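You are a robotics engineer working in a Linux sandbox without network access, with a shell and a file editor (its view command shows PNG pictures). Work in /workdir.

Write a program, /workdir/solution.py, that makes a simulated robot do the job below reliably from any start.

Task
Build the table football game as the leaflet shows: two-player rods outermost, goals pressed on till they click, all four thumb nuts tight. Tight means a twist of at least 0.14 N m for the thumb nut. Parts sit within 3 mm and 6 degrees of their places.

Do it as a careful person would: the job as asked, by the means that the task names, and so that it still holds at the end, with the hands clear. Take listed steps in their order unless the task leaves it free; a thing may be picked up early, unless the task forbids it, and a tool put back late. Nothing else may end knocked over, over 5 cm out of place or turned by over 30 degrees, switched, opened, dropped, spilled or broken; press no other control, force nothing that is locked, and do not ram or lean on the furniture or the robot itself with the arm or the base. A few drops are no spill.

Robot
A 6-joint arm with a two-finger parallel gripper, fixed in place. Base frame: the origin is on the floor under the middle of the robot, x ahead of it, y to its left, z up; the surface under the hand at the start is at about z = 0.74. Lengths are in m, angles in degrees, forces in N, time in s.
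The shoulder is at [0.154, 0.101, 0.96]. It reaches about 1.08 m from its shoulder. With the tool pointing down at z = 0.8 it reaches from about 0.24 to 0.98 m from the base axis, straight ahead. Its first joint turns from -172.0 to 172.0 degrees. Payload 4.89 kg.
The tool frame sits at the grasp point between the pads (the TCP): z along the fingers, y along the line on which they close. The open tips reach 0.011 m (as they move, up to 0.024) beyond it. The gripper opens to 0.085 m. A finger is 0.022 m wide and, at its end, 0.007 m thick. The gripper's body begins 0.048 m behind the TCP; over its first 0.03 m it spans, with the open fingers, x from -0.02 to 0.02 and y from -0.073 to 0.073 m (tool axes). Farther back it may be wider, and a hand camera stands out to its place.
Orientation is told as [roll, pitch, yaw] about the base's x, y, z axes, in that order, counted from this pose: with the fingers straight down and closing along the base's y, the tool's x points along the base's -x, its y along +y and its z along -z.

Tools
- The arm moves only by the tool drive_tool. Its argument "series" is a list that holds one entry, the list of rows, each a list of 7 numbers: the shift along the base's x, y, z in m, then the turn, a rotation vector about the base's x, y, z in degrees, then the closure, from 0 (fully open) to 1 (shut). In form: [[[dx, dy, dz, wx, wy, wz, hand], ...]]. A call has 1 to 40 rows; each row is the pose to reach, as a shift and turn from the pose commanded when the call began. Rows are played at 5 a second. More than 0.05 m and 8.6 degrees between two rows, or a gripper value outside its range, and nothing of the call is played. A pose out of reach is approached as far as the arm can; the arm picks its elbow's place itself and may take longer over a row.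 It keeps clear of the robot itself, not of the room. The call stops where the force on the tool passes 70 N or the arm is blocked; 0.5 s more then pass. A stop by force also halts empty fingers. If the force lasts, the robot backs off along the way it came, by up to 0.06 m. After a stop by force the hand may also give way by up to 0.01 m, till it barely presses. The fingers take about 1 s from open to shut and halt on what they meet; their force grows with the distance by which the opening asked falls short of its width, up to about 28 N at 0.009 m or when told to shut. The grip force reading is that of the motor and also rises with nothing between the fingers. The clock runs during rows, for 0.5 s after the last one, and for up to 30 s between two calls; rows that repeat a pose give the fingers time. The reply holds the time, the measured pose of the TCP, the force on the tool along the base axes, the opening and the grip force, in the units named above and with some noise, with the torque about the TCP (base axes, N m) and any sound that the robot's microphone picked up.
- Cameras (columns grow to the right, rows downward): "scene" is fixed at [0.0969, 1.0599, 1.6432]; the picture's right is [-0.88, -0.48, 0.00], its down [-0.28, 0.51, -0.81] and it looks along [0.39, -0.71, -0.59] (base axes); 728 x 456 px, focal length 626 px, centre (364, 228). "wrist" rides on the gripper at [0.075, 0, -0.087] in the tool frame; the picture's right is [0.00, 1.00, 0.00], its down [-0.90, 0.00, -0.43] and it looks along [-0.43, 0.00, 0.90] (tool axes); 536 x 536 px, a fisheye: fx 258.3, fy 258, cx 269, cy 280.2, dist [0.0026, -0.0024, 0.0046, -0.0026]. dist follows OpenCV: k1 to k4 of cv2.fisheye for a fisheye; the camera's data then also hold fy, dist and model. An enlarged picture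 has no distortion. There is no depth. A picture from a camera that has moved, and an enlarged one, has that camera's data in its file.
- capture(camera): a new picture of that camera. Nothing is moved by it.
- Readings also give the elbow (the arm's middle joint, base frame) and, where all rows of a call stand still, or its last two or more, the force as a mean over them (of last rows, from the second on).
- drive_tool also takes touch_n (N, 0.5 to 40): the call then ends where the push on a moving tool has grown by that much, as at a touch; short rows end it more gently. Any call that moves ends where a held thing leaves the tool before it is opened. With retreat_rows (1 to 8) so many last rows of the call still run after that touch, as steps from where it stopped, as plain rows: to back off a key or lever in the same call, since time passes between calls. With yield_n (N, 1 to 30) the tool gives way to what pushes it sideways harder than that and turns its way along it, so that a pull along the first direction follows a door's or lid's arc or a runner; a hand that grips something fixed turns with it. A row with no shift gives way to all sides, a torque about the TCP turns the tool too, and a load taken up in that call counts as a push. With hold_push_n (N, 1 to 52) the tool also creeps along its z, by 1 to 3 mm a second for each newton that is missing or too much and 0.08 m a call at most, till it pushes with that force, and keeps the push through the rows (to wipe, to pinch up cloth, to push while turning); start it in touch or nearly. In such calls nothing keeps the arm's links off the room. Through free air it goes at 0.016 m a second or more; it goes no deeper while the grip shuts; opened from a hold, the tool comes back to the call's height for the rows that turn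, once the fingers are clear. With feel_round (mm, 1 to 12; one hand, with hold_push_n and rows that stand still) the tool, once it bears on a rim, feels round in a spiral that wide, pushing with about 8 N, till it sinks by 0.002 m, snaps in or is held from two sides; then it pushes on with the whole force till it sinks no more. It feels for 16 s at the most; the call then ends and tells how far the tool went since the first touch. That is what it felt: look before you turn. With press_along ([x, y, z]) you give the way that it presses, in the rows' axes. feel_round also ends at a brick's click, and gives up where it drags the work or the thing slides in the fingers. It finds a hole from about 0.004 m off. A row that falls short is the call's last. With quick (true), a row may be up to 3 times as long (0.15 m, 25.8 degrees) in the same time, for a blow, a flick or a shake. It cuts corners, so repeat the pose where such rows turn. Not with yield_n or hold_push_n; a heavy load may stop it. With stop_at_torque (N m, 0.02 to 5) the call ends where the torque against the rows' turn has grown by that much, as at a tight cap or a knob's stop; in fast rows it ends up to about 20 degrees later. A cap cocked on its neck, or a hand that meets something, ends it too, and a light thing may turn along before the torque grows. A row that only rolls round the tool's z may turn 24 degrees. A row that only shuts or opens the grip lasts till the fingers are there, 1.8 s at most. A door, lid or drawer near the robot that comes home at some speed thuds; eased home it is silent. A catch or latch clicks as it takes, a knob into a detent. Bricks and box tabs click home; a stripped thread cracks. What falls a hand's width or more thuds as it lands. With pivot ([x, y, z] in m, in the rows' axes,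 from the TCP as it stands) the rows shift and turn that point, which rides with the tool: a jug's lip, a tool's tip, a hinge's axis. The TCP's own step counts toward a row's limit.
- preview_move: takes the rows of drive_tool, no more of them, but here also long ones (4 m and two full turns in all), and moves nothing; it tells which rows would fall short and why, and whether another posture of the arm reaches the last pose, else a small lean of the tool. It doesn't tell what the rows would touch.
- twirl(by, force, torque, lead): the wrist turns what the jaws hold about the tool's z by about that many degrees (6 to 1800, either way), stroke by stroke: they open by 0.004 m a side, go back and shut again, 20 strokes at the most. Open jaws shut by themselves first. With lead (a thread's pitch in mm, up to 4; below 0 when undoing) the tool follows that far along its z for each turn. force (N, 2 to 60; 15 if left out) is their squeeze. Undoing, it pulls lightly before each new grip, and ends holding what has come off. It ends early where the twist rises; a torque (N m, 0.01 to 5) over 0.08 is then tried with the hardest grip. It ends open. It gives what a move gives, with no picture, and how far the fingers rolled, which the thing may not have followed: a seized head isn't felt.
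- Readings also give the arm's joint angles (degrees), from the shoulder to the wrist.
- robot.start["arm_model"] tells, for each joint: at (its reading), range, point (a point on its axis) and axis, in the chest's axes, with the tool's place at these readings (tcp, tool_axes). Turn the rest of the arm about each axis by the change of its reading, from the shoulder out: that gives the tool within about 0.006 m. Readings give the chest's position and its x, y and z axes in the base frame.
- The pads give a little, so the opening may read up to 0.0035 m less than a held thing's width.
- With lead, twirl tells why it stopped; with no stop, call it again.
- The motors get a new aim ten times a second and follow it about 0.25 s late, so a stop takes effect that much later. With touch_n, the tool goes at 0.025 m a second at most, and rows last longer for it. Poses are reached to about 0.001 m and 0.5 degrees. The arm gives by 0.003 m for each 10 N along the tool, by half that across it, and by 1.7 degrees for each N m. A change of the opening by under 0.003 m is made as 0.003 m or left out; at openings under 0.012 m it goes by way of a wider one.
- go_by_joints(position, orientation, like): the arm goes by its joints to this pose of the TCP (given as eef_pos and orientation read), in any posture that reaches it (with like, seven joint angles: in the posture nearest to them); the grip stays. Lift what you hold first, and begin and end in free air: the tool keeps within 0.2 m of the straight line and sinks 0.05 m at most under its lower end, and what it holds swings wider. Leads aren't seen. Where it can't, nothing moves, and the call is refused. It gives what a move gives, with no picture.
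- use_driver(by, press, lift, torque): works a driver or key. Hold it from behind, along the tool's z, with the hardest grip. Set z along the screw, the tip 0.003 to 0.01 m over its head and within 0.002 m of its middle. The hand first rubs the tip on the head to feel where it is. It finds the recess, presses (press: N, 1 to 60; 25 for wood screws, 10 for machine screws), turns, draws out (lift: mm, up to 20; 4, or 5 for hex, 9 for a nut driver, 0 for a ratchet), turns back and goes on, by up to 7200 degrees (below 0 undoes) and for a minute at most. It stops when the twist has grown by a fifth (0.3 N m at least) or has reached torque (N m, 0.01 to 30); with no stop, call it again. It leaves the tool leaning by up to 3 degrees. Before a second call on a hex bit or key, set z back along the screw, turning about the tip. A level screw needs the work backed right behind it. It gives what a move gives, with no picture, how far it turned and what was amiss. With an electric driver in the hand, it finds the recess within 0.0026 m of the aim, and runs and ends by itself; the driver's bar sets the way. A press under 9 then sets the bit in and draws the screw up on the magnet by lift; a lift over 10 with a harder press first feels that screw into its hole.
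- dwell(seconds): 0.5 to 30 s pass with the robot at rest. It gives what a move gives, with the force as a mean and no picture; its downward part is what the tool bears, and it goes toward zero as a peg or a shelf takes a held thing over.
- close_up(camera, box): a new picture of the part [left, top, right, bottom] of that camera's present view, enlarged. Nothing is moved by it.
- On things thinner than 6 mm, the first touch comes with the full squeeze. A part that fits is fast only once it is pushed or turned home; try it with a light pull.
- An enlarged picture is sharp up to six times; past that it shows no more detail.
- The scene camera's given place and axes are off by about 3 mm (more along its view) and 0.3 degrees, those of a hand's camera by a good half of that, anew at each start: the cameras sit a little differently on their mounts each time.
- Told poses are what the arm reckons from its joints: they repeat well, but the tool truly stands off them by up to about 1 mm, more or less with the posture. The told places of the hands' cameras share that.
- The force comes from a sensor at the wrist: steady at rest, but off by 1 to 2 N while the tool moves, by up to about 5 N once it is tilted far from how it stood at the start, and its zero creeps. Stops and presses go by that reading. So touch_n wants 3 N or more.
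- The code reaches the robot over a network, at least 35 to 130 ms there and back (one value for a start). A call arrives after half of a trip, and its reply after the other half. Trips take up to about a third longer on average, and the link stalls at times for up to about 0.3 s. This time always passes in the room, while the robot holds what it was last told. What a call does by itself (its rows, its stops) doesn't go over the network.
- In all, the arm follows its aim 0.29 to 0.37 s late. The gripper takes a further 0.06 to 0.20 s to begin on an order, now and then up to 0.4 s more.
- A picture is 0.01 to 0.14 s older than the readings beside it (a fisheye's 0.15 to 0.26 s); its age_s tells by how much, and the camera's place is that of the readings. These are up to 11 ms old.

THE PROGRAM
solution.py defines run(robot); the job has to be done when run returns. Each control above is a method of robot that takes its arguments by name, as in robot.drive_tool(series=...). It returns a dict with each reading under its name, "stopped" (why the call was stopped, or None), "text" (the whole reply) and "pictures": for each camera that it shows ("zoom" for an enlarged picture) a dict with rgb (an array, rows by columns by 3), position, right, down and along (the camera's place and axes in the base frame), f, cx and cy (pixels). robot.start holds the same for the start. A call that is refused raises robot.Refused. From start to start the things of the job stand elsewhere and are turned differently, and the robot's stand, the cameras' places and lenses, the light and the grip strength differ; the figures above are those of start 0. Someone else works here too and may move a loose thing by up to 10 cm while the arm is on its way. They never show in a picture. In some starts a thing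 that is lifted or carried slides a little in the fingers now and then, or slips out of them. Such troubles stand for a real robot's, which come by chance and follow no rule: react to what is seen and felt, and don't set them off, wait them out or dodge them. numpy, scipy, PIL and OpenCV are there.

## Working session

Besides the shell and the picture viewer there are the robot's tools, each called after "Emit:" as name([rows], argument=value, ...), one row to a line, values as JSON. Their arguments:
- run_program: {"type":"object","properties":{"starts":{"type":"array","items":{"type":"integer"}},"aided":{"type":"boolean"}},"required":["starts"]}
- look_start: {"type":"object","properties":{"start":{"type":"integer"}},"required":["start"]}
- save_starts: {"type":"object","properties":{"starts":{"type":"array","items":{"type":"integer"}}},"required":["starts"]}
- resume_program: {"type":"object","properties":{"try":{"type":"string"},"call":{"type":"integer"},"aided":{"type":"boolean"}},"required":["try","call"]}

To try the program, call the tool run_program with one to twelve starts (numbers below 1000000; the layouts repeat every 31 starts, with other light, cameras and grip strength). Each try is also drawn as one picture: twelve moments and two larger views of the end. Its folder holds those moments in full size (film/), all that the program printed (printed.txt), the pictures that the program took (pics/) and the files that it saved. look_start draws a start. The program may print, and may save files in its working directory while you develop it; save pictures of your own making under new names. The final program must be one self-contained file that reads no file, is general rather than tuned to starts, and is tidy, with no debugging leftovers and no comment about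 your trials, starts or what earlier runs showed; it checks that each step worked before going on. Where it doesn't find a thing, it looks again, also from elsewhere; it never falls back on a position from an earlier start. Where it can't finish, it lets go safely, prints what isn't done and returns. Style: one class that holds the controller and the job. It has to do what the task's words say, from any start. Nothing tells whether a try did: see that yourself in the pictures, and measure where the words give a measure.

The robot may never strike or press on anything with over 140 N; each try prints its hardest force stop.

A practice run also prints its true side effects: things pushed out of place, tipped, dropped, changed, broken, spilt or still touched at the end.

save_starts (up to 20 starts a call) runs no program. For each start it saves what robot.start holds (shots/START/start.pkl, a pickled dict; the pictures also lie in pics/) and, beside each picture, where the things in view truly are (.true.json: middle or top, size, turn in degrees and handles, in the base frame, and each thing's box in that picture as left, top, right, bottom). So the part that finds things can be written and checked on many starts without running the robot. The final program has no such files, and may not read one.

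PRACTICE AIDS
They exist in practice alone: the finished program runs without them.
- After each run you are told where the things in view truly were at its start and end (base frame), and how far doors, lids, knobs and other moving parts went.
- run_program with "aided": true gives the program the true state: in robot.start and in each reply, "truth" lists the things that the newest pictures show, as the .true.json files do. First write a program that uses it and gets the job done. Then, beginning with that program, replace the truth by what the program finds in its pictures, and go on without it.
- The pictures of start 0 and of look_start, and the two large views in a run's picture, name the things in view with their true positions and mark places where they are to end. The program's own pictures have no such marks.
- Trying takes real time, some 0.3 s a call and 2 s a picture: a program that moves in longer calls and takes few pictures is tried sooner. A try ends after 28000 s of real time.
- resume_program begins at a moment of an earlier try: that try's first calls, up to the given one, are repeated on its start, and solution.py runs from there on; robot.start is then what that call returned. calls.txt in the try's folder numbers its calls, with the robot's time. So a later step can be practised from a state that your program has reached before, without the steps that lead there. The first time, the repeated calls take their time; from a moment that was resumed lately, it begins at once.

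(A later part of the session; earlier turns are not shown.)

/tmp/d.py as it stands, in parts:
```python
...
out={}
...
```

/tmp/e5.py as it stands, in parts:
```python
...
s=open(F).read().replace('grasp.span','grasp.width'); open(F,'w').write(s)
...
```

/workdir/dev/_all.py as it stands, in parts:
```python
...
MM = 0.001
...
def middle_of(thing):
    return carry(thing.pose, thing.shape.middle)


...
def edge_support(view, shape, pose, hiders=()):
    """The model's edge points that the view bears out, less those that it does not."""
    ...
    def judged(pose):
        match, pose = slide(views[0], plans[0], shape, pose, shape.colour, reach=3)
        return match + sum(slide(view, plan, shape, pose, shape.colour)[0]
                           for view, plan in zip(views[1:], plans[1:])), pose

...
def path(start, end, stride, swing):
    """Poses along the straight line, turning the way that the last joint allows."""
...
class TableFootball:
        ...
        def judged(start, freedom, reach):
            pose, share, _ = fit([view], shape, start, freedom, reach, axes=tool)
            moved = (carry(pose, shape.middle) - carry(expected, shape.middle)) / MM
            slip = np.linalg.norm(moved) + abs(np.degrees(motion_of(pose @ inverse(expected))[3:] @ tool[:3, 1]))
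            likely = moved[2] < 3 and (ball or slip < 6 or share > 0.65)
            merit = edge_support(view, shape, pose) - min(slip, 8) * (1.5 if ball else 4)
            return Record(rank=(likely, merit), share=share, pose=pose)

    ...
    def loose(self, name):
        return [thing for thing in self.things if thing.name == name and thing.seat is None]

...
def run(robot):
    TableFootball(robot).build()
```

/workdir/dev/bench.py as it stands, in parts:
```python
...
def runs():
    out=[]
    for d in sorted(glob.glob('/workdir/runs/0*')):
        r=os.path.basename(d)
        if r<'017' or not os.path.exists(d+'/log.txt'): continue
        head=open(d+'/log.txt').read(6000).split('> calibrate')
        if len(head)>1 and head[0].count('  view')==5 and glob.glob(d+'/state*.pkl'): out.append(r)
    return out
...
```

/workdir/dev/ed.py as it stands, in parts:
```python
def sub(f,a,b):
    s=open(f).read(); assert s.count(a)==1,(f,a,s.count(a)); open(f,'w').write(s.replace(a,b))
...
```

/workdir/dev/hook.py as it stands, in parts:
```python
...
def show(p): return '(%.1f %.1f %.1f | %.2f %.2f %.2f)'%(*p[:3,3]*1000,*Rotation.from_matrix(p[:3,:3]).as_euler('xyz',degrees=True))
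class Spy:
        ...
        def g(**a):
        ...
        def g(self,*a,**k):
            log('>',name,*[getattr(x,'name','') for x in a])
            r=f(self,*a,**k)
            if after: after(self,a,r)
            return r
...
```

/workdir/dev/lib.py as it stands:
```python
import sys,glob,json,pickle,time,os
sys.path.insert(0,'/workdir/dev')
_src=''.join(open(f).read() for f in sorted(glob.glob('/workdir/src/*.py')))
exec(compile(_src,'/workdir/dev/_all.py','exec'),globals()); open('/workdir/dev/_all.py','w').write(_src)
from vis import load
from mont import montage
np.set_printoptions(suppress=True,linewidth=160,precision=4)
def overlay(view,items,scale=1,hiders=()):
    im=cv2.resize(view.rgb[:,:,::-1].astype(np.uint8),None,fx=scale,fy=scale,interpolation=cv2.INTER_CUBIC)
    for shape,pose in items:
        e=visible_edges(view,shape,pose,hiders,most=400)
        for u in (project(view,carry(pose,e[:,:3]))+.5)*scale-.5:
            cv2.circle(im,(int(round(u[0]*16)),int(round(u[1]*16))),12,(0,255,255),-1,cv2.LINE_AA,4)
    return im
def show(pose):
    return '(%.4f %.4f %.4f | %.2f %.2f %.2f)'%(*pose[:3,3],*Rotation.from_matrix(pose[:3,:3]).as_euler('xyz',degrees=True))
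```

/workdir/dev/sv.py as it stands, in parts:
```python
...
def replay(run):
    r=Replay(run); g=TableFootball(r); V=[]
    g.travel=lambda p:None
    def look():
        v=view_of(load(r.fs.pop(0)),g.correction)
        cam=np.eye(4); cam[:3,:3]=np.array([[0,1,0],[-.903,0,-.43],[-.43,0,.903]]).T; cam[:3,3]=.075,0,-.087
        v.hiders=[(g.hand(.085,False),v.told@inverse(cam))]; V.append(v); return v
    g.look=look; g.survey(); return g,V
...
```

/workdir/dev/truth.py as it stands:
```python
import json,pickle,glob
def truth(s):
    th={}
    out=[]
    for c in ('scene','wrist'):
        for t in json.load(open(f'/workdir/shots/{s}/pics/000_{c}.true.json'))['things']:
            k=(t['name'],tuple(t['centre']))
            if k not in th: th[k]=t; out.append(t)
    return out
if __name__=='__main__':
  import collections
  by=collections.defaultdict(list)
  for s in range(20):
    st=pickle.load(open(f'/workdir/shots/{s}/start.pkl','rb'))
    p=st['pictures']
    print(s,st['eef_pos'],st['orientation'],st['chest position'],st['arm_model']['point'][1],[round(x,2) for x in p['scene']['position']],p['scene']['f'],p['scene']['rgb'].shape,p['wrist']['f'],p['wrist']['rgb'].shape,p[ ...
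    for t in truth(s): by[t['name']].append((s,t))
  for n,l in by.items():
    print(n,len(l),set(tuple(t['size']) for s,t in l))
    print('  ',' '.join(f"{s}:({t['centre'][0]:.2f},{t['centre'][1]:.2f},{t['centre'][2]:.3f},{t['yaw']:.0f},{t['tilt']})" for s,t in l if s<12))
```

```bash
cd /workdir; cat dev/inhand.py; cat /tmp/l.py; cat dev/hook.py; cat dev/sv.py; cat dev/py.sh; cat dev/t1.py; cat dev/build.sh; diff <(sed -n '/def measure_load/,/def sits/p' dev/src_025/f_control.py) <(sed -n '/def measure_load/,/def sits/p' src/f_control.py)
```

```text
"""Replays measure_load on all saved in-hand views."""
from rv import *
import multiprocessing as mp
g=TableFootball(Dummy())
def one(f):
    cv2.setNumThreads(1)
    d=pickle.load(open(f,'rb'))
    if len(sys.argv)>2 and not any(a in d['name'] for a in sys.argv[2:]): return
    v=Record(**d['view'],maps={},hiders=[(g.hand(d['width'],False),d['tool'])]); v.rgb=np.float32(v.rgb)
    g.load=Record(name=d['name'],shape=g.kinds[d['name']].shape,pose=None); g.held=d['held']; g.tool=lambda:d['tool']; msg=''
    try: g.measure_load(v)
    except Trouble as t: msg=str(t)
    s=(g.held-d['held'])[:3,3]*1000; r=np.degrees(motion_of(g.held@inverse(d['held']))[3:])
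    sup=edge_support(v,g.load.shape,d['tool']@g.held)/max(1,len(visible_edges(v,g.load.shape,d['tool']@g.held,most=5000)))
    return f[14:-4].replace('_start',' ').replace('/load','/'),d['name'],s,r,sup,msg
if __name__=='__main__':
    with mp.Pool(2) as P: out=[o for o in P.map(one,sorted(glob.glob('/workdir/runs/%s*/load*.pkl'%sys.argv[1])),4) if o]
    pickle.dump(out,open('/tmp/inhand.pkl','wb'))
    for f,n,s,r,sup,msg in out:
        if "not seen" in msg or sup<0.1: print(f,n,s.round(1),r.round(1),'%.2f'%sup,msg[7:15])
    for k in sorted({o[1].split()[-1] for o in out}):
        a=np.array([[*o[2],*o[3],o[4]] for o in out if o[1].endswith(k)]); print(k,len(a),'med',np.median(a,0).round(1),'p90',np.percentile(np.abs(a),90,axis=0).round(1))
    print('-- differing from the log')
    for f,n,s,r,sup,msg in out:
        run,k=f.split('/'); t=open('/workdir/runs/%s/log.txt'%run.replace(' ','_start')).read()
        m=re.search(r'  view %d\n(?:TROUBLE.*\n)?   held.*share ([\d.]+).*slid (.*)\|(.*)'%int(k),t)
        if m:
            o=np.array(m[2].split(),float); q=np.array(m[3].split(),float)
            if np.linalg.norm(o-s)>1.6 or abs(q[1]-r[1])>1.5 and 'other' not in msg: print(f,n,'old',o,q[1],m[1],'new',s.round(1),r[1].round(1),'%.2f'%sup)
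from rv import *
import lib
g=TableFootball(Dummy()); fit0=lib.fit
for f in sys.argv[1:]:
    d=pickle.load(open('/workdir/runs/'+f+'.pkl','rb')); print(f)
    v=Record(**d['view'],maps={},hiders=[(g.hand(d['width'],False),d['tool'])]); v.rgb=np.float32(v.rgb)
    def myfit(views,shape,*a,**k):
        r=fit0(views,shape,*a,**k); h=inverse(d['tool'])@r[0]
        print('   ',((h-d['held'])[:3,3]*1000).round(1),np.degrees(motion_of(h@inverse(d['held']))[3:]).round(1),'%.2f %d %.0f'%(r[1],r[2],edge_support(v,shape,r[0]))); return r
    lib.fit=myfit
    g.load=Record(name=d['name'],shape=g.kinds[d['name']].shape,pose=None); g.held=d['held']; g.tool=lambda:d['tool']
    try: g.measure_load(v)
    except Trouble as t: print(t)
"""Development logging: wraps the robot and the fit."""
import time,re,pickle,sys,numpy as np,cv2
from scipy.spatial.transform import Rotation
LOG=None; N=[0]; T=[0.0]
def log(*a):
    global LOG
    if LOG is None: LOG=open('log.txt','w')
    print(*a,file=LOG,flush=True)
def show(p): return '(%.1f %.1f %.1f | %.2f %.2f %.2f)'%(*p[:3,3]*1000,*Rotation.from_matrix(p[:3,:3]).as_euler('xyz',degrees=True))
class Spy:
    def __init__(s,r): s.r=r; s.start=r.start; s.Refused=r.Refused; s.n=0
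    def __getattr__(s,k):
        f=getattr(s.r,k)
        def g(**a):
            s.n+=1
            try: x=f(**a)
            except Exception as e: log('#%d'%s.n,k,'REFUSED',e); raise
            o={q:v for q,v in a.items() if q!='series'}
            if k in('capture','close_up'): log('#%d'%s.n,k,o); return x
            t=x['text']; extra=[l for l in t.split('\n') if not re.match(r'(mean force|joints allow|stopped in|time|eef_pos|orientation|force|ft_torque|width|finger_force|joint angles|elbow|chest)',l) and l.strip()]
            log('#%d t%.1f'%(s.n,x['time']),k[:5],len(a['series'][0]) if 'series' in a else '',o or '',[round(v*1000,1) for v in x['eef_pos']],x['orientation'],'F',x.get('mean force',x['force']),'T',x['ft_torque'],'w%.1f'%(x['width']*1000),'g%.0f'%x['finger_force'],'STOP '+x['stopped'][:70] if x['stopped'] else '',' '.join(extra)[:400])
            return x
        return g
def install(G):
    C=G['TableFootball']
    def wrap(name,after=None):
        f=getattr(C,name,None)
        if f is None: return
        def g(self,*a,**k):
            log('>',name,*[getattr(x,'name','') for x in a])
            r=f(self,*a,**k)
            if after: after(self,a,r)
            return r
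        setattr(C,name,g)
    last={}
    look=C.look
    def mylook(self,*a,**k):
        v=look(self,*a,**k); N[0]+=1; last['g']=self; last['v']=v; last['n']=N[0]; log('  view',N[0]); return v
    C.look=mylook
    def draw(self,items,v=None):
        v=v or last['v']; s=1.6
        im=cv2.resize(v.rgb[:,:,::-1].astype(np.uint8),None,fx=s,fy=s,interpolation=cv2.INTER_CUBIC)
        for t in items:
            e=G['visible_edges'](v,t.shape,t.pose,self.known(t),most=300)
            for u in (G['project'](v,G['carry'](t.pose,e[:,:3]))+.5)*s-.5:
                cv2.circle(im,(int(round(u[0]*16)),int(round(u[1]*16))),12,(0,255,255),-1,cv2.LINE_AA,4)
        cv2.imwrite('v%03d.jpg'%last['n'],im)
    fit=G['fit']; fits=[]
    def myfit(*a,**k):
        r=fit(*a,**k); fits.append(r); del fits[:-40]; return r
    G['fit']=myfit
    def sh(pose=None):
        r=fits[-1] if pose is None else min(fits,key=lambda r:np.abs(r[0][:3,3]-pose[:3,3]).sum())
        return 'share %.2f n %d'%r[1:]
    def a_survey(s,a,r):
        log('  correction',show(s.correction),'back',s.back)
        for t in s.things: log('  ',t.name,show(t.pose))
        save(s)
    wrap('survey',a_survey)
    wrap('locate',lambda s,a,r:(log('   found' if r else '   NOTFOUND',show(a[0].pose),sh(a[0].pose)),draw(s,[a[0]])))
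    ml=C.measure_load
    def myml(s,view):
        before=s.held; pickle.dump({'name':s.load.name,'held':before,'tool':s.tool(),'width':s.reading['width'],'view':{k:(v.astype(np.uint8) if k=='rgb' else v) for k,v in vars(view).items() if k not in('hiders','maps')}},open('load%03d.pkl'%N[0],'wb'))
        try: ml(s,view)
        finally:
            d=s.held[:3,3]-before[:3,3]; r=np.degrees(G['motion_of'](s.held@G['inverse'](before))[3:])
            log('   held',show(s.held),sh(s.load.pose),'slid %.1f %.1f %.1f | %.1f %.1f %.1f'%(*d*1000,*r)); draw(s,[s.load])
    C.measure_load=myml
    fr=G['fit_resting']
    def myfr(view,shape,pose,known,reach=0.005):
        r=fr(view,shape,pose,known,reach)
        if sys._getframe(1).f_code.co_name=='pick': log('   preclose',show(r[0]),'share %.2f n %d'%r[1:])
        return r
    G['fit_resting']=myfr
    wrap('measure_board',lambda s,a,r:(log('   board',show(s.pitch.pose),sh()),draw(s,[s.pitch]+([s.load] if s.load else []))))
    wrap('sits',lambda s,a,r:(log('   off',show(G['inverse'](s.pitch.pose@a[1])@fits[-1][0]),sh(),r),draw(s,[s.pitch,a[0]])))
    ff=G['find_fallen']
    def myff(views,shape,known,near,allowed):
        t0=time.process_time(); merit,r=ff(views,shape,known,near,allowed); s=last['g']
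        name=next((k for k,v in s.kinds.items() if v.shape is shape),'board')
        log('   SEARCHED' if r is not None else '   NOTHING',show(r) if r is not None else near.round(3),sh(r) if r is not None else '','merit %.2f %s v%d cpu %.0f'%(merit,name,N[0],time.process_time()-t0))
        pickle.dump({'name':name,'near':near,'result':r,'things':[(t.name,t.pose) for t in s.things],'views':[{k:(v.astype(np.uint8) if k=='rgb' else v) for k,v in vars(view).items() if k not in('hiders','maps')}|{'tool':view.hiders[0][1]} for view in views]},open('fall%03d.pkl'%N[0],'wb'))
        ims=[]
        for v in views:
            im=v.rgb[:,:,::-1].astype(np.uint8).copy(); c=G['project'](v,near[None])[0]; h=int(60+shape.radius*700); k=440/(2*h)
            im=cv2.warpAffine(im,np.float32([[k,0,k*(h-c[0])],[0,k,k*(h-c[1])]]),(440,440),flags=cv2.INTER_CUBIC)
            if r is not None:
                e=G['visible_edges'](v,shape,r,known,most=200)
                for u in (G['project'](v,G['carry'](r,e[:,:3]))-c+h)*k: cv2.circle(im,(int(round(u[0]*16)),int(round(u[1]*16))),12,(0,255,255),-1,cv2.LINE_AA,4)
            ims.append(im)
        cv2.imwrite('f%03d.jpg'%N[0],np.hstack(ims))
        return merit,r
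    G['find_fallen']=myff
    pl=C.approach
    def myap(s,part,goal):
        r=pl(s,part,goal); p=r[1]
        log('   plan cost %.1f width %.1f fits %d tilt %.0f'%(p.cost,p.grasp.width*1000,p.grasp.fits,np.degrees(np.arccos(min(1,-p.tool[2,2])))),show(r[0].pose)); return r
    C.approach=myap
    wrap('lower',lambda s,a,r:log('   bears at %.1f'%(1000*s.height_over(a[0]))))
    wrap('is_tight',lambda s,a,r:log('   tight',r))
    for n in ('search_for','is_fast','start_thread','pick','do_step','fit_in','let_go','tighten','press_home','set_aside','recover','calibrate','wiggle','drag_clear'): wrap(n)
    init=G['Trouble'].__init__
    G['Trouble'].__init__=lambda s,*a:(init(s,*a),log('TROUBLE',*a))[0]
    done=C.do_step
    def mystep(self,step):
        r=done(self,step); r and save(self); return r
    C.do_step=mystep
def save(g):
    n=g.robot.n
    st={'aim':g.aim,'opening':g.opening,'correction':g.correction,'table':g.table,'things':[{k:v for k,v in vars(t).items() if k!='shape'} for t in g.things],'bare':g.bare,'back':g.back,'steps':[next((i for i,t in enumerate(g.things) if t is s.part),None) for s in g.steps]}
    pickle.dump(st,open('state%d.pkl'%n,'wb')); log('SAVED',n,'cpu %.0f'%time.process_time())
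def restore(G,g,f):
    st=pickle.load(open(f,'rb'))
    for k in ('aim','opening','correction','table','bare','back'): setattr(g,k,st[k])
    if g.table.ndim==3: g.table=np.percentile(g.table.reshape(-1,2),(0,100),axis=0)
    P={'board':'pitch_model','leaflet':'leaflet_model','rod rack':'rod_rack_model','wall rack':'wall_rack_model','tray':'tray_model','peg board':'peg_board_model'}
    g.things=[G['Record'](**t,shape=G[P[t['name']]]() if t['name'] in P else g.kinds[t['name']].shape) for t in st['things']]
    g.pitch=g.things[0]
    for s,i in zip(g.steps,st['steps']): s.part=None if i is None else g.things[i]
    g.robot.n=int(re.findall(r'\d+',f)[-1])
"""Replays the survey of a run through the real code."""
from lib import *
import hook
class Replay:
    class Refused(Exception): pass
    def __init__(s,run):
        s.fs=sorted(glob.glob(f'/workdir/runs/{run}/pics/*wrist.png'))[1:]; s.n=0
        s.start={'eef_pos':[0,0,1],'orientation':[0,0,0],'force':[0,0,0],'ft_torque':[0,0,0],'width':.085}
def replay(run):
    r=Replay(run); g=TableFootball(r); V=[]
    g.travel=lambda p:None
    def look():
        v=view_of(load(r.fs.pop(0)),g.correction)
        cam=np.eye(4); cam[:3,:3]=np.array([[0,1,0],[-.903,0,-.43],[-.43,0,.903]]).T; cam[:3,3]=.075,0,-.087
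        v.hiders=[(g.hand(.085,False),v.told@inverse(cam))]; V.append(v); return v
    g.look=look; g.survey(); return g,V
if __name__=='__main__':
    g,V=replay(sys.argv[1])
    for t in g.things: print(t.name,show(t.pose))
    montage([overlay(v,g.known(),1.2) for v in V[:5]],'/workdir/dev/a.png',3)
    m=g.kinds['ball'].shape; kn=g.known(*g.loose('ball'))
    for i,v in enumerate(V[:5]):
        for match,p in search(v,m,m.rests,kn)[:4]:
            q,sh,n=fit_resting(v,m,raised_clear(v,m,p,kn),kn); print(i,round(match,2),q[:3,3].round(3),round(sh,2),n,round(likeness(v,m,q,kn),2),g.on_table(q[:3,3]))
#!/bin/bash
# py.sh file args: python with dev/ on the path
cd /workdir/dev; PYTHONPATH=/workdir/dev:$PYTHONPATH python3 "$@"


def run(robot):
    import sys; sys.path.insert(0,'/workdir/dev'); import hook
    hook.install(globals())
    g=TableFootball(hook.Spy(robot))
    if robot.start['time']>1:
        hook.restore(globals(),g,open('/workdir/dev/resume.txt').read().strip())
        g.survey=lambda:None; step=g.do_step; g.do_step=lambda s:s.part or step(s)
    g.build()
#!/bin/bash
# build.sh [tail file] : concatenates the sources (and an optional test tail) into solution.py
cd /workdir; cat src/*.py $1 > solution.py
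2a3,10
>         def judged(start, freedom, reach):
>             pose, share, _ = fit([view], shape, start, freedom, reach, axes=tool)
>             moved = (carry(pose, shape.middle) - carry(expected, shape.middle)) / MM
>             slip = np.linalg.norm(moved) + abs(np.degrees(motion_of(pose @ inverse(expected))[3:] @ tool[:3, 1]))
>             likely = moved[2] < 3 and (ball or slip < 6 or share > 0.65)
>             merit = edge_support(view, shape, pose) - min(slip, 8) * (1.5 if ball else 4)
>             return Record(rank=(likely, merit), share=share, pose=pose)
> 
7,9c15
<         pose, share, _ = fit([view], shape, expected, freedom, 2 * MM, axes=tool)
<         support = edge_support(view, shape, pose)
<         support += 0.05 * abs(support) + (5 if ball else 20)
---
>         fits = [judged(tool @ shift(y=by * MM) @ self.held, freedom, 2 * MM) for by in (0, -1.2, 1.2)]
12,20c18,23
<         starts = [slid_to_match(view, shape, pose, tool[:3, 0], 0.02)] + [tool @ slip @ self.held for slip in slips]
<         for start in starts:
<             other, other_share, _ = fit([view], shape, start, freedom if ball else (4, 0.8, 4, roll, 4, 0.3),
<                                         (2 if ball else 4) * MM, axes=tool)
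<             other_support = edge_support(view, shape, other)
<             risen = (carry(other, shape.middle) - carry(expected, shape.middle))[2] > 3 * MM
<             if other_support > support and not risen:
<                 pose, share, support = other, other_share, other_support
<         if share < (0.3 if ball else 0.45):
---
>         starts = [tool @ slip @ self.held for slip in slips]
>         starts.append(slid_to_match(view, shape, max(fits, key=lambda one: one.rank).pose, tool[:3, 0], 0.02))
>         looser = (freedom, 2 * MM) if ball else ((4, 0.8, 4, roll, 4, 0.3), 4 * MM)
>         best = max(fits + [judged(start, *looser) for start in starts], key=lambda one: one.rank)
>         pose = best.pose
>         if best.share < (0.3 if ball else 0.45):
```

```bash
cd /workdir; cat dev/ed.py; dev/py.sh /tmp/l.py 025_start68/load087 025_start45/load078 024_start44/load074 025_start67/load033 025_start64/load026 020_start11/load042 024_start41/load024 2>&1 | cut -c1-100
```

```text
def sub(f,a,b):
    s=open(f).read(); assert s.count(a)==1,(f,a,s.count(a)); open(f,'w').write(s.replace(a,b))
def between(f,a,b,new):
    s=open(f).read(); assert s.count(a)==1,(a,s.count(a)); i=s.index(a); j=s.index(b,i+1) if b else len(s); open(f,'w').write(s[:i]+new+s[j:])
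A,B,C,D,E,F=['/workdir/src/'+n for n in ('a_geometry.py','b_models.py','c_vision.py','d_search.py','e_arm.py','f_control.py')]
H='/workdir/dev/hook.py'
025_start68/load087
    [-1.3 -0.5  0.4] [ 0.1 -0.2 -0.3] 0.38 302 -84
    [-1.3 -1.4  0.4] [-0.1 -0.2  0.6] 0.40 311 -68
    [-1.4  1.5  0.5] [ 0.1 -0.2  0. ] 0.63 317 41
    [-1.4 -0.5  0.6] [ 0.1 -0.3 -0.4] 0.39 302 -83
    [-2.1  0.1 -1.2] [-0.1 -7.2  0.3] 0.37 304 -99
    [-1.3 -0.5  0.5] [ 0.1 -0.2 -0.3] 0.38 302 -84
    [-5.2 -0.2 -0.7] [  0.  -15.8   0. ] 0.39 295 -109
    [ 9.7  0.2 -6.3] [-0.1 13.7  0.5] 0.39 296 -80
    [ 3.7  1.1 -1. ] [ 0.2  1.3 -0.4] 0.46 309 -62
    [-2.1  1.5  3.3] [ 0.1 -7.9  0.1] 0.50 302 -40
    [ 7.3  1.2 -0.7] [ 0.1  6.2 -0.3] 0.45 320 -51
    [-4.5  1.4  5.6] [  0.1 -10.6  -0.1] 0.51 306 -37
    [ 4.3 -0.6  7.7] [-0.  10.8 -0.4] 0.41 305 -86
    [-1.5  1.5  0.7] [ 0.1 -0.3  0. ] 0.64 306 40
    [-1.3  1.   0.5] [ -0.2  -0.1 179.3] 0.57 283 -24
    [-1.3  1.1  0.4] [ 0.2 -0.1 -0.8] 0.61 306 35
025_start45/load078
    [ 1.9 -0.3 -1.4] [0.3 0.1 0. ] 0.66 274 77
    [ 2.  -0.4 -1.6] [ 0.3  0.3 -0. ] 0.65 274 70
    [ 1.8 -0.3 -1.4] [0.2 0.  0.1] 0.68 274 78
    [ 2.2 -0.4 -1.9] [ 0.3  0.5 -0. ] 0.64 274 72
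    [ 2.1 -0.4 -1.8] [ 0.3  0.4 -0. ] 0.64 274 72
    [ 3.8 -0.1 -2.7] [ 0.2  6.  -0.1] 0.65 270 63
    [-4.  -0.2 -2. ] [ 0.1 -8.5  0.2] 0.56 284 1
    [ 2.9 -0.1  2.3] [ 0.2  7.6 -0.5] 0.69 271 90
    [0.5 0.1 4.3] [ 0.   1.5 -0.1] 0.73 282 100
    [ 1.  -0.   1.6] [ 0.   0.6 -0.1] 0.75 283 97
    [0.6 0.1 4.3] [ 0.   1.6 -0.1] 0.73 282 96
    [ 1.8 -0.3 -1.4] [ 0.2 -0.1  0. ] 0.66 274 78
    [ 5.3 -0.1  3.3] [ 0.2 10.8 -0.5] 0.68 268 79
    [ 2.2 -0.4 -1.9] [0.5 0.5 0. ] 0.66 272 66
    [ 1.3 -0.5  1.2] [  1.1  -0.  179.6] 0.58 301 8
    [ 1.1 -0.1  1.5] [ 0.1  0.6 -0.1] 0.71 284 91
024_start44/load074
    [1.1 0.9 2.8] [-0.1  0.5 -0.2] 0.79 296 138
    [ 1.  -1.   1.7] [ 0.1 -0.3  0.1] 0.40 299 -65
    [1.1 0.9 2.8] [-0.1  0.5 -0.2] 0.78 296 138
    [1.1 0.8 2.8] [-0.1  0.6 -0.3] 0.66 275 135
    [ 1.2  0.2 -5.1] [-0.2 -4.8 -0.6] 0.56 278 -2
    [ 4.9  0.4 -1.8] [-0.2  5.6 -0.8] 0.66 265 79
    [-3.3  0.6 -4.4] [  0.1 -13.2   0. ] 0.51 301 -27
    [2.7 0.4 1.1] [-0.1 11.8 -0.6] 0.62 256 58
    [0.  0.9 4.9] [ 0.1 -0.8 -0.1] 0.79 298 155
    [-0.1  0.9  5. ] [ 0.1 -0.9 -0.1] 0.79 298 155
    [0.9 0.8 3.6] [-0.   0.7 -0.2] 0.79 293 144
    [-1.8  0.7 -0.2] [ 0.1 -9.  -0.1] 0.57 315 11
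    [7.6 0.6 1.8] [-0.2 12.6 -0.7] 0.51 268 -5
    [0.2 0.9 4.6] [ 0.  -0.7 -0.2] 0.80 295 157
    [0.1 0.8 4.8] [ 60.5  -0.2 169.4] 0.69 266 72
    [0.1 0.9 4.7] [ 0.1 -0.7 -0.2] 0.80 296 157
it has slid in the fingers
025_start67/load033
    [-1.1  0.7  4. ] [-0.1  1.9 -0.1] 0.90 229 153
    [-1.1  0.6  4. ] [-0.1  1.9 -0.1] 0.90 229 152
    [-1.2  0.9  4.2] [0.1 1.9 0. ] 0.89 244 160
    [-1.3  0.8  4.3] [ 0.   1.9 -0. ] 0.90 244 162
    [-1.3  0.8  4.3] [ 0.   1.9 -0. ] 0.90 244 162
    [-1.2  0.7  4.2] [-0.1  1.9 -0.1] 0.92 228 160
    [-4.5  0.3 -5.3] [ -0.1 -13.2   0.1] 0.54 198 -43
    [-1.1  0.7  4.1] [-0.1  2.  -0.1] 0.91 229 159
    [-1.6  0.8  3.7] [ 0.1 -1.8  0.1] 0.93 244 177
    [-1.6  0.9  3.7] [ 0.1 -1.9  0.1] 0.93 243 176
    [-1.6  0.8  3.7] [ 0.  -1.8  0.1] 0.92 241 179
    [-0.8  1.7  1.3] [ 0.1 -6.6  0. ] 0.76 241 98
    [3.6 0.2 5.2] [-0.   9.1  0.1] 0.34 244 -106
    [-1.3  0.9  4.3] [0.1 1.9 0. ] 0.89 244 164
    [-1.7  0.9  3.7] [   3.     0.3 -179.6] 0.63 307 50
    [-1.6  0.9  3.7] [ 0.2 -1.9  0.3] 0.93 241 175
it has slid in the fingers
025_start64/load026
    [0.8 0.  0. ] [0.  0.2 0.1] 0.96 255 221
    [ 0.8 -0.   0. ] [0.1 0.2 0.1] 0.95 255 221
    [0.8 0.1 0. ] [-0.1  0.2  0. ] 0.96 255 221
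    [0.8 0.  0. ] [0.  0.2 0.1] 0.96 255 221
    [-1.5  0.   1.8] [ 0.  -0.8  0.1] 0.91 268 229
    [ 1.9  0.  -0.8] [-0.  -0.8  0.1] 0.84 255 177
    [-6.   0.1  1.2] [ 0.  -5.  -0.1] 0.64 262 88
    [ 2.   0.  -0.9] [-0.  -0.7  0.1] 0.84 255 175
    [-0.1  0.1  4.3] [0.  1.6 0. ] 0.91 268 214
    [-1.5  0.   1.8] [ 0.  -0.8  0.1] 0.91 268 229
    [2.  0.1 2.8] [0. 1. 0.] 0.86 261 180
    [-3.2  0.1  3. ] [ 0.1 -1.7 -0. ] 0.81 266 202
    [2.  0.1 2.8] [0.  1.2 0. ] 0.86 262 178
    [0.8 0.1 0. ] [-0.1  0.2  0.1] 0.95 255 219
020_start11/load042
    [-1.5  0.9 -0.7] [ 0.3 -0.7 -0.2] 0.80 147 80
    [ 3.4 -0.3 -0.1] [-0.2  1.4  0.2] 0.51 132 -16
    [ 3.3  1.2 -0. ] [ 0.   1.4 -0.1] 0.74 156 66
    [ 3.6  0.9 -0.2] [ 0.1  1.4 -0. ] 0.73 154 66
    [  5.8   0.4 -10. ] [ 0.  -0.1  0.3] 0.75 148 74
    [1.8 0.8 8.3] [ 0.1  2.9 -0.1] 0.81 144 83
    [  3.7   0.7 -27.3] [ 0.2 -7.7  0.1] 0.73 139 68
    [14.3  0.4 24.5] [-0.3 12.7  0.4] 0.70 175 57
    [-1.5  0.6  4.7] [ 0.1 -1.5 -0. ] 0.87 144 103
    [ 1.2  0.9 -5. ] [ 0.1 -2.8 -0.1] 0.76 157 76
    [9.8 0.9 7.2] [-0.1  4.1  0.2] 0.84 165 99
    [ -5.    0.5 -25.3] [  0.4 -11.8  -0. ] 0.81 135 85
    [14.2  0.3 18.1] [-0.2  8.4  0.4] 0.73 179 65
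    [ 1.2  1.  -4.7] [ 0.2 -2.7 -0.1] 0.78 157 84
it has slid in the fingers
024_start41/load024
    [-1.6  0.   1.1] [ 0.  -2.7  0.1] 0.62 271 136
    [-2.2  0.1 -0.7] [ 0.1 -3.3 -0. ] 0.68 273 101
    [-1.3  0.3 -0.7] [-0.1 -0.6  0.2] 0.65 263 66
    [ 0.7  0.3 -0.7] [ 0.  -1.6  0. ] 0.72 266 125
    [-2.6  0.1 -0.9] [ 0.  -4.5 -0. ] 0.64 273 123
    [ 1.9  0.2 -1.5] [0.  2.1 0.4] 0.66 253 88
    [-6.3  0.3 -2.5] [-0.  -7.7 -0.3] 0.55 273 39
    [2.7 0.  1.3] [0.  4.  0.5] 0.70 256 97
    [-0.1 -0.1  3.6] [-0.  -0.3  0.2] 0.69 269 160
    [-2.6 -0.2  5.5] [-0.  -1.3  0.2] 0.82 277 145
    [2.2 0.  1.8] [0.  1.1 0.3] 0.74 263 132
    [ 0.6  0.3 -0.7] [ 0.  -1.7  0. ] 0.74 266 128
    [2.7 0.  1.3] [0.  4.  0.5] 0.70 256 96
    [-1.6  0.   1. ] [ 0.  -2.8  0.1] 0.62 271 135
```

```bash
cd /workdir; cat > /tmp/e.py <<'EOF'
from ed import *
sub(F,"        def judged(start, freedom, reach):\n","        def judged(start, freedom, reach, head_start=0):\n")
sub(F,"merit = edge_support(view, shape, pose) - min(slip, 8) * (1.5 if ball else 4)","merit = edge_support(view, shape, pose) + (head_start - min(slip, 8)) * (1.5 if ball else 4)")
sub(F,"self.held, freedom, 2 * MM) for by in (0, -1.2, 1.2)]","self.held, freedom, 2 * MM, 2.5) for by in (0, -1.2, 1.2)]")
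EOF
dev/py.sh /tmp/e.py; dev/build.sh dev/t1.py; awk 'length>118{print FILENAME": "FNR}' src/*.py; cat dev/lib.py | head -40; (time OMP_NUM_THREADS=1 dev/py.sh inhand.py 02) 2>&1 | cut -c1-170
```

```text
import sys,glob,json,pickle,time,os
sys.path.insert(0,'/workdir/dev')
_src=''.join(open(f).read() for f in sorted(glob.glob('/workdir/src/*.py')))
exec(compile(_src,'/workdir/dev/_all.py','exec'),globals()); open('/workdir/dev/_all.py','w').write(_src)
from vis import load
from mont import montage
np.set_printoptions(suppress=True,linewidth=160,precision=4)
def overlay(view,items,scale=1,hiders=()):
    im=cv2.resize(view.rgb[:,:,::-1].astype(np.uint8),None,fx=scale,fy=scale,interpolation=cv2.INTER_CUBIC)
    for shape,pose in items:
        e=visible_edges(view,shape,pose,hiders,most=400)
        for u in (project(view,carry(pose,e[:,:3]))+.5)*scale-.5:
            cv2.circle(im,(int(round(u[0]*16)),int(round(u[1]*16))),12,(0,255,255),-1,cv2.LINE_AA,4)
    return im
def show(pose):
    return '(%.4f %.4f %.4f | %.2f %.2f %.2f)'%(*pose[:3,3],*Rotation.from_matrix(pose[:3,:3]).as_euler('xyz',degrees=True))
020 16/140 ball [-3.1  1.4 -0.1] [-0. -0.  0.] -0.06 
021 19/113 ball [-1.9  0.9 -0. ] [ 0.  0. -0.] -0.19 
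021 31/072 thumb nut [-0.  -0.7  0. ] [0. 0. 0.] 0.00 
024 43/035 blue goal [0. 0. 0.] [  -0.   -0. -180.] -0.03 he other
024 47/058 thumb nut [ 0.8  0.7 -0.1] [ 0.  0. -0.] 0.08 
025 66/076 thumb nut [ 0.2 -0.5 -0.1] [ 0.  0. -0.] 0.04 
025 68/037 blue goal [0. 0. 0.] [  -0.    0. -180.] -0.48 he other
025 68/088 red score bar [ 0.3 -0.1  0.1] [0.  0.4 0.4] 0.02 
025 69/136 ball [-2.   0.3 -0.1] [ 0. -0.  0.] 0.10 
ball 65 med [-0.6 -0.1 -0.   0.  -0.   0.   0.5] p90 [1.9 1.1 0.2 0.  0.  0.  0.8]
bar 70 med [-0.5  0.2  0.5  0.1 -0.1 -0.   0.5] p90 [1.7 1.  1.3 0.2 0.7 0.3 0.6]
goal 83 med [-0.1  0.1  0.1  0.   0.3  0.   0.7] p90 [1.3 1.  1.8 0.2 1.8 0.2 0.8]
nut 129 med [ 0.1  0.4 -0.1 -0.   0.  -0.   0.5] p90 [1.2 1.  0.3 0.  0.1 0.  0.8]
rail 71 med [-0.4  0.2 -0.   0.   0.  -0.   0.8] p90 [1.4 1.  0.6 0.  0.4 0.2 0.9]
rod 144 med [ 0.1  0.3 -0.5  0.2 -0.1 -0.   0.6] p90 [1.4 1.  1.6 1.7 1.2 0.2 0.7]
wall 155 med [-0.1  0.1 -0.1 -0.  -0.  -0.   0.8] p90 [1.3 0.9 1.9 0.1 0.4 0.2 0.9]
-- differing from the log
020 14/091 blue three-player rod old [-0.  -0.4  0.2] 0.1 0.73 new [-0.5 -0.4  1.8] -1.1 0.41
020 14/095 blue two-player rod old [-1.7  1.3 -1.1] -0.4 0.77 new [-1.8  1.2  0.6] 0.6 0.48
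021 19/036 blue goal old [-0.4  0.9  2.3] 2.3 0.90 new [-0.8  0.9  2.1] -0.8 0.71
021 19/113 ball old [-2.6 -0.6 -0.1] -0.0 0.52 new [-1.9  0.9 -0. ] 0.0 -0.19
024 37/028 red goal old [0.7 0.1 0.1] 1.0 0.88 new [ 0.5  0.1 -0.1] -0.7 0.82
024 41/024 side wall old [-1.6  0.   1.1] -2.7 0.62 new [-0.1 -0.1  3.6] -0.3 0.59
024 44/074 red score bar old [1.1 0.9 2.8] 0.5 0.79 new [0.2 0.9 4.6] -0.7 0.53
025 45/078 blue score bar old [ 1.9 -0.3 -1.4] 0.1 0.66 new [ 1.  -0.   1.6] 0.6 0.34
025 66/043 blue three-player rod old [-0.9  0.3  1.3] -1.7 0.72 new [-1.4  0.3 -0.1] 0.8 0.49
025 67/033 blue goal old [-1.1  0.7  4. ] 1.9 0.90 new [-1.6  0.8  3.7] -1.8 0.73
025 68/030 red goal old [0.  0.3 0.1] -1.0 0.92 new [0.2 0.4 0.5] 1.3 0.83
025 68/087 red score bar old [-4.5  1.4  5.6] -10.6 0.51 new [-1.4  1.5  0.5] -0.2 0.13
025 68/088 red score bar old [-0.4 -0.2  1.3] -6.3 0.60 new [ 0.3 -0.1  0.1] 0.4 0.02
025 69/028 side wall old [-0.5  0.3 -0.5] -2.0 0.79 new [0.9 0.3 2. ] 0.0 0.80

real	5m52.723s
user	11m30.371s
sys	0m5.008s
```

```bash
cd /workdir; cat dev/tr.py | head -40; cat dev/bench.py | head -50; ls runs | tr '\n' ' '
```

```text
from lib import *
from truth import truth
M={'end wall':end_wall_model(),'side wall':side_wall_model(),'top rail':rail_model(),'small white ball':ball_model()}
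for c in ('red','blue'):
    M[c+' goal']=goal_model(c); M[c+' score bar']=score_bar_model(c)
    M[c+' two-player rod']=rod_model(c,(-38,38)); M[c+' three-player rod']=rod_model(c,(-50,0,50))
M.update({'pitch':pitch_model(),'leaflet':leaflet_model(),'rod rack':rod_rack_model(),'wall rack':wall_rack_model(),'tray':tray_model(),'peg board':peg_board_model(),'nut':nut_model()})
def tpose(t):
    m=M[t['name']]
    R=turn('z',t['yaw']+180*('score' in t['name'] or t['name']=='blue goal'))@(turn('x',t['tilt']) if 'rod' in t['name'] else np.eye(4))
    return shift(*t['centre'])@R@shift(*-m.middle)
STARTS=(1,2,3,4,5,6,7,8,9,10,11,13)
def survey(s):
    return [view_of(load(f)) for f in sorted(glob.glob(f'/workdir/runs/009_start{s}/pics/*wrist.png'))[1:]]
"""Survey views of finished runs, with the things that the run's survey noted."""
from rv import *
CAM=np.eye(4); CAM[:3,:3]=np.array([[0,1,0],[-.903,0,-.43],[-.43,0,.903]]).T; CAM[:3,3]=.075,0,-.087
def first_state(run): return min(glob.glob(f'/workdir/runs/{run}/state*.pkl'),key=lambda f:int(re.findall(r'\d+',f)[-1]))
def runs():
    out=[]
    for d in sorted(glob.glob('/workdir/runs/0*')):
        r=os.path.basename(d)
        if r<'017' or not os.path.exists(d+'/log.txt'): continue
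        head=open(d+'/log.txt').read(6000).split('> calibrate')
        if len(head)>1 and head[0].count('  view')==5 and glob.glob(d+'/state*.pkl'): out.append(r)
    return out
def setup(run):
    g=game(first_state(run)); V=[]
    for f in sorted(glob.glob(f'/workdir/runs/{run}/pics/*wrist.png'))[1:6]:
        v=view_of(load(f),g.correction); v.hiders=[(g.hand(.085,False),v.told@inverse(CAM))]; V.append(v)
    g.table=table_bounds(V)
    return g,V
002_start0 003_start0 004_start0 005_start0 006_start0 007_start0 008_start0 009_start1 009_start10 009_start11 009_start13 009_start2 009_start3 009_start4 009_start5 009_start6 009_start7 009_start8 009_start9 010_start1 011_start1 012_start1 013_start1 014_start0 014_start2 014_start3 014_start4 015_start0 015_start2 016_start0 017_start11 017_start3 017_start4 017_start5 017_start6 017_start7 017_start8 017_start9 018_start10 018_start11 018_start12 018_start13 018_start5 018_start6 018_start7 018_start9 019_start10 019_start11 019_start14 019_start15 019_start16 019_start17 019_start18 019_start9 020_start11 020_start14 020_start16 020_start9 021_start15 021_start18 021_start19 021_start31 021_start32 021_start33 021_start34 021_start35 022_start31 023_start32 024_start36 024_start37 024_start38 024_start39 024_start40 024_start41 024_start42 024_start43 024_start44 024_start45 024_start46 024_start47 025_start45 025_start48 025_start49 025_start50 025_start62 025_start63 025_start64 025_start65 025_start66 025_start67 025_start68 025_start69 
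```

```bash
cd /workdir; cat dev/truth.py | head -30; cat > dev/sv3.py <<'EOF'
"""Replays the survey on many runs and compares with the truth of the layout."""
from sv import *
import bench, multiprocessing as mp
from truth import truth
def one(run):
    cv2.setNumThreads(1)
    t0=time.process_time()
    try: g,V=replay(run)
    except Exception as e: return run,'ERR %r'%e
    lay=int(run.split('start')[1])%31
    T=truth(lay); out=[]
    names={'small white ball':'ball','pitch':'board','nut':'thumb nut'}
    used=set()
    for t in T:
        n=names.get(t['name'],t['name']); c=np.array(t['centre'])
        cand=[(np.linalg.norm((middle_of(x)-c)[:2]),i) for i,x in enumerate(g.things) if x.name==n and i not in used]
        if not any(n==k for k in list(g.kinds)+['board','leaflet','rod rack','wall rack','tray','peg board']): continue
        if not cand or min(cand)[0]>(0.05 if n=='leaflet' else 0.015): out.append('%s %s'%(n,'missing' if not cand else 'off %.0f'%(1000*min(cand)[0])))
        else: used.add(min(cand)[1])
    from collections import Counter
    cnt=Counter(x.name for x in g.things)
    want=Counter([s.name for s in g.steps]+['board','leaflet','rod rack','wall rack','tray','peg board'])
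    tray=g.loose('tray')
    far=[x.name+show(x.pose) for x in g.things if x.name=='thumb nut' and tray and np.linalg.norm(x.pose[:2,3]-tray[0].pose[:2,3])>0.2]
    return run,'back %.3f cpu %.0f'%(g.back,time.process_time()-t0),out,'lacking',dict(want-cnt)
if __name__=='__main__':
    R=[r for r in bench.runs() if any(r.startswith(a) for a in sys.argv[1:])]
    with mp.Pool(2) as P:
        for o in P.imap(one,R): print(*o,flush=True)
EOF
OMP_NUM_THREADS=1 timeout 570 dev/py.sh sv3.py 025
```

```text
import json,pickle,glob
def truth(s):
    th={}
    out=[]
    for c in ('scene','wrist'):
        for t in json.load(open(f'/workdir/shots/{s}/pics/000_{c}.true.json'))['things']:
            k=(t['name'],tuple(t['centre']))
            if k not in th: th[k]=t; out.append(t)
    return out
if __name__=='__main__':
  import collections
  by=collections.defaultdict(list)
  for s in range(20):
    st=pickle.load(open(f'/workdir/shots/{s}/start.pkl','rb'))
    p=st['pictures']
    print(s,st['eef_pos'],st['orientation'],st['chest position'],st['arm_model']['point'][1],[round(x,2) for x in p['scene']['position']],p['scene']['f'],p['scene']['rgb'].shape,p['wrist']['f'],p['wrist']['rgb'].shape,p['wrist'].get('model'))
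    for t in truth(s): by[t['name']].append((s,t))
  for n,l in by.items():
    print(n,len(l),set(tuple(t['size']) for s,t in l))
    print('  ',' '.join(f"{s}:({t['centre'][0]:.2f},{t['centre'][1]:.2f},{t['centre'][2]:.3f},{t['yaw']:.0f},{t['tilt']})" for s,t in l if s<12))
025_start45 back 1.012 cpu 29 [] lacking {}
025_start48 back 1.016 cpu 30 [] lacking {}
025_start49 back 1.121 cpu 29 [] lacking {}
025_start50 back 1.019 cpu 28 [] lacking {}
025_start62 back 1.022 cpu 28 [] lacking {}
025_start63 back 1.068 cpu 30 [] lacking {}
025_start64 back 1.118 cpu 30 ['ball missing'] lacking {'ball': 1}
025_start65 back 1.014 cpu 28 [] lacking {}
025_start66 back 1.025 cpu 29 [] lacking {}
025_start67 back 1.019 cpu 28 [] lacking {}
025_start68 back 1.014 cpu 29 [] lacking {}
025_start69 back 1.012 cpu 30 [] lacking {}
```

```bash
cd /workdir; grep -n -A30 "correction" runs/025_start64/log.txt | grep -E "ball|nut|peg|tray"; OMP_NUM_THREADS=1 dev/py.sh sv.py 025_start64 | tail -28; python3 -c "
import sys; sys.path.insert(0,'dev')
from truth import truth
for t in truth(2):
    if 'ball' in t['name'] or 'nut' in t['name'] or 'tray' in t['name'] or 'peg' in t['name']: print(t['name'],t['centre'])"
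```

```text
35-   tray (879.7 430.5 739.8 | -0.04 0.05 0.73)
36-   peg board (653.9 -746.7 740.1 | -0.04 -0.02 90.09)
51-   ball (675.7 604.0 740.0 | 0.00 0.00 -89.89)
52-   ball (580.8 421.7 740.0 | 0.00 0.00 -89.89)
53-   thumb nut (958.0 -206.8 740.0 | 0.00 0.00 -89.89)
54-   thumb nut (964.0 -378.0 740.0 | 0.00 0.00 -89.89)
55-   thumb nut (702.1 680.2 740.0 | 0.00 0.00 -89.89)
56-   thumb nut (945.5 -10.8 740.0 | 0.00 0.00 -89.89)
blue goal (0.7490 0.3661 0.7399 | 0.06 0.09 92.68)
blue three-player rod (0.7705 0.3011 0.7925 | -0.38 0.32 -89.85)
blue two-player rod (0.9130 0.3936 0.7861 | 11.94 0.38 -0.92)
blue score bar (0.7026 0.4585 0.7399 | 0.00 -0.02 35.20)
end wall (0.7160 -0.3581 0.7403 | -0.03 0.10 -97.30)
end wall (0.5801 -0.1614 0.7402 | -0.12 0.09 15.82)
side wall (0.6549 -0.4672 0.7469 | -0.38 0.16 -1.68)
side wall (0.6523 -0.5223 0.7465 | -0.00 0.03 -1.64)
top rail (0.6498 -0.6305 0.7643 | 0.01 -0.04 -1.40)
top rail (0.6509 -0.5762 0.7642 | -0.05 0.03 -1.58)
thumb nut (0.9580 -0.2068 0.7400 | 0.00 0.00 -89.89)
thumb nut (0.9640 -0.3780 0.7400 | 0.00 0.00 -89.89)
thumb nut (0.9455 -0.0108 0.7400 | 0.00 0.00 -89.89)
thumb nut (0.9960 -0.1246 0.7400 | 0.00 0.00 -89.89)
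ball (0.5807 0.4217 0.7400 | 0.00 0.00 -89.89)
0 0.51 [0.581 0.422 0.74 ] 0.5 36 0.48 True
0 0.42 [0.947 0.721 0.74 ] 0.25 32 0.37 True
0 0.38 [0.818 0.453 0.74 ] 0.75 36 0.36 True
0 0.34 [0.763 0.964 0.74 ] 0.0 7 0.34 False
1 0.57 [0.689 0.322 0.74 ] 0.0 8 0.57 True
1 0.5 [0.691 0.283 0.74 ] 0.0 10 0.5 True
1 0.43 [0.727 0.253 0.75 ] 0.32 40 0.42 True
1 0.4 [0.772 0.246 0.75 ] 0.13 38 0.39 True
2 0.37 [0.68  0.259 0.74 ] 0.0 17 0.37 True
2 0.18 [0.904 0.214 0.74 ] 0.22 18 0.17 True
2 0.17 [0.901 0.288 0.74 ] 0.0 0 0.17 True
3 0.77 [ 0.596 -0.218  0.74 ] 0.0 0 0.77 True
3 0.36 [ 0.304 -0.068  0.74 ] 0.25 32 0.35 False
small white ball [0.584, 0.424, 0.75]
small white ball [0.818, 0.454, 0.75]
```

```bash
cd /workdir; OMP_NUM_THREADS=1 timeout 575 dev/py.sh sv3.py 024 021 020
```

```text
020_start11 back 1.071 cpu 30 [] lacking {}
020_start14 back 1.012 cpu 30 [] lacking {}
020_start16 back 1.013 cpu 29 [] lacking {}
020_start9 back 1.090 cpu 29 [] lacking {}
021_start15 back 1.024 cpu 28 [] lacking {}
021_start18 back 1.118 cpu 31 [] lacking {}
021_start19 back 1.019 cpu 28 [] lacking {}
021_start31 back 1.022 cpu 29 [] lacking {}
021_start32 back 1.069 cpu 31 [] lacking {}
021_start33 back 1.117 cpu 33 [] lacking {}
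021_start34 back 1.016 cpu 30 [] lacking {}
021_start35 back 1.022 cpu 31 [] lacking {}
024_start36 back 1.018 cpu 29 [] lacking {}
024_start37 back 1.016 cpu 30 [] lacking {}
024_start38 back 1.012 cpu 28 [] lacking {}
024_start39 back 1.016 cpu 28 [] lacking {}
024_start40 back 1.088 cpu 29 [] lacking {}
024_start41 back 1.070 cpu 30 [] lacking {}
024_start42 back 1.070 cpu 30 [] lacking {}
024_start43 back 1.012 cpu 30 [] lacking {}
024_start44 back 1.012 cpu 29 [] lacking {}
024_start45 back 1.012 cpu 28 [] lacking {}
024_start46 back 1.025 cpu 30 [] lacking {}
024_start47 back 1.015 cpu 30 [] lacking {}
```

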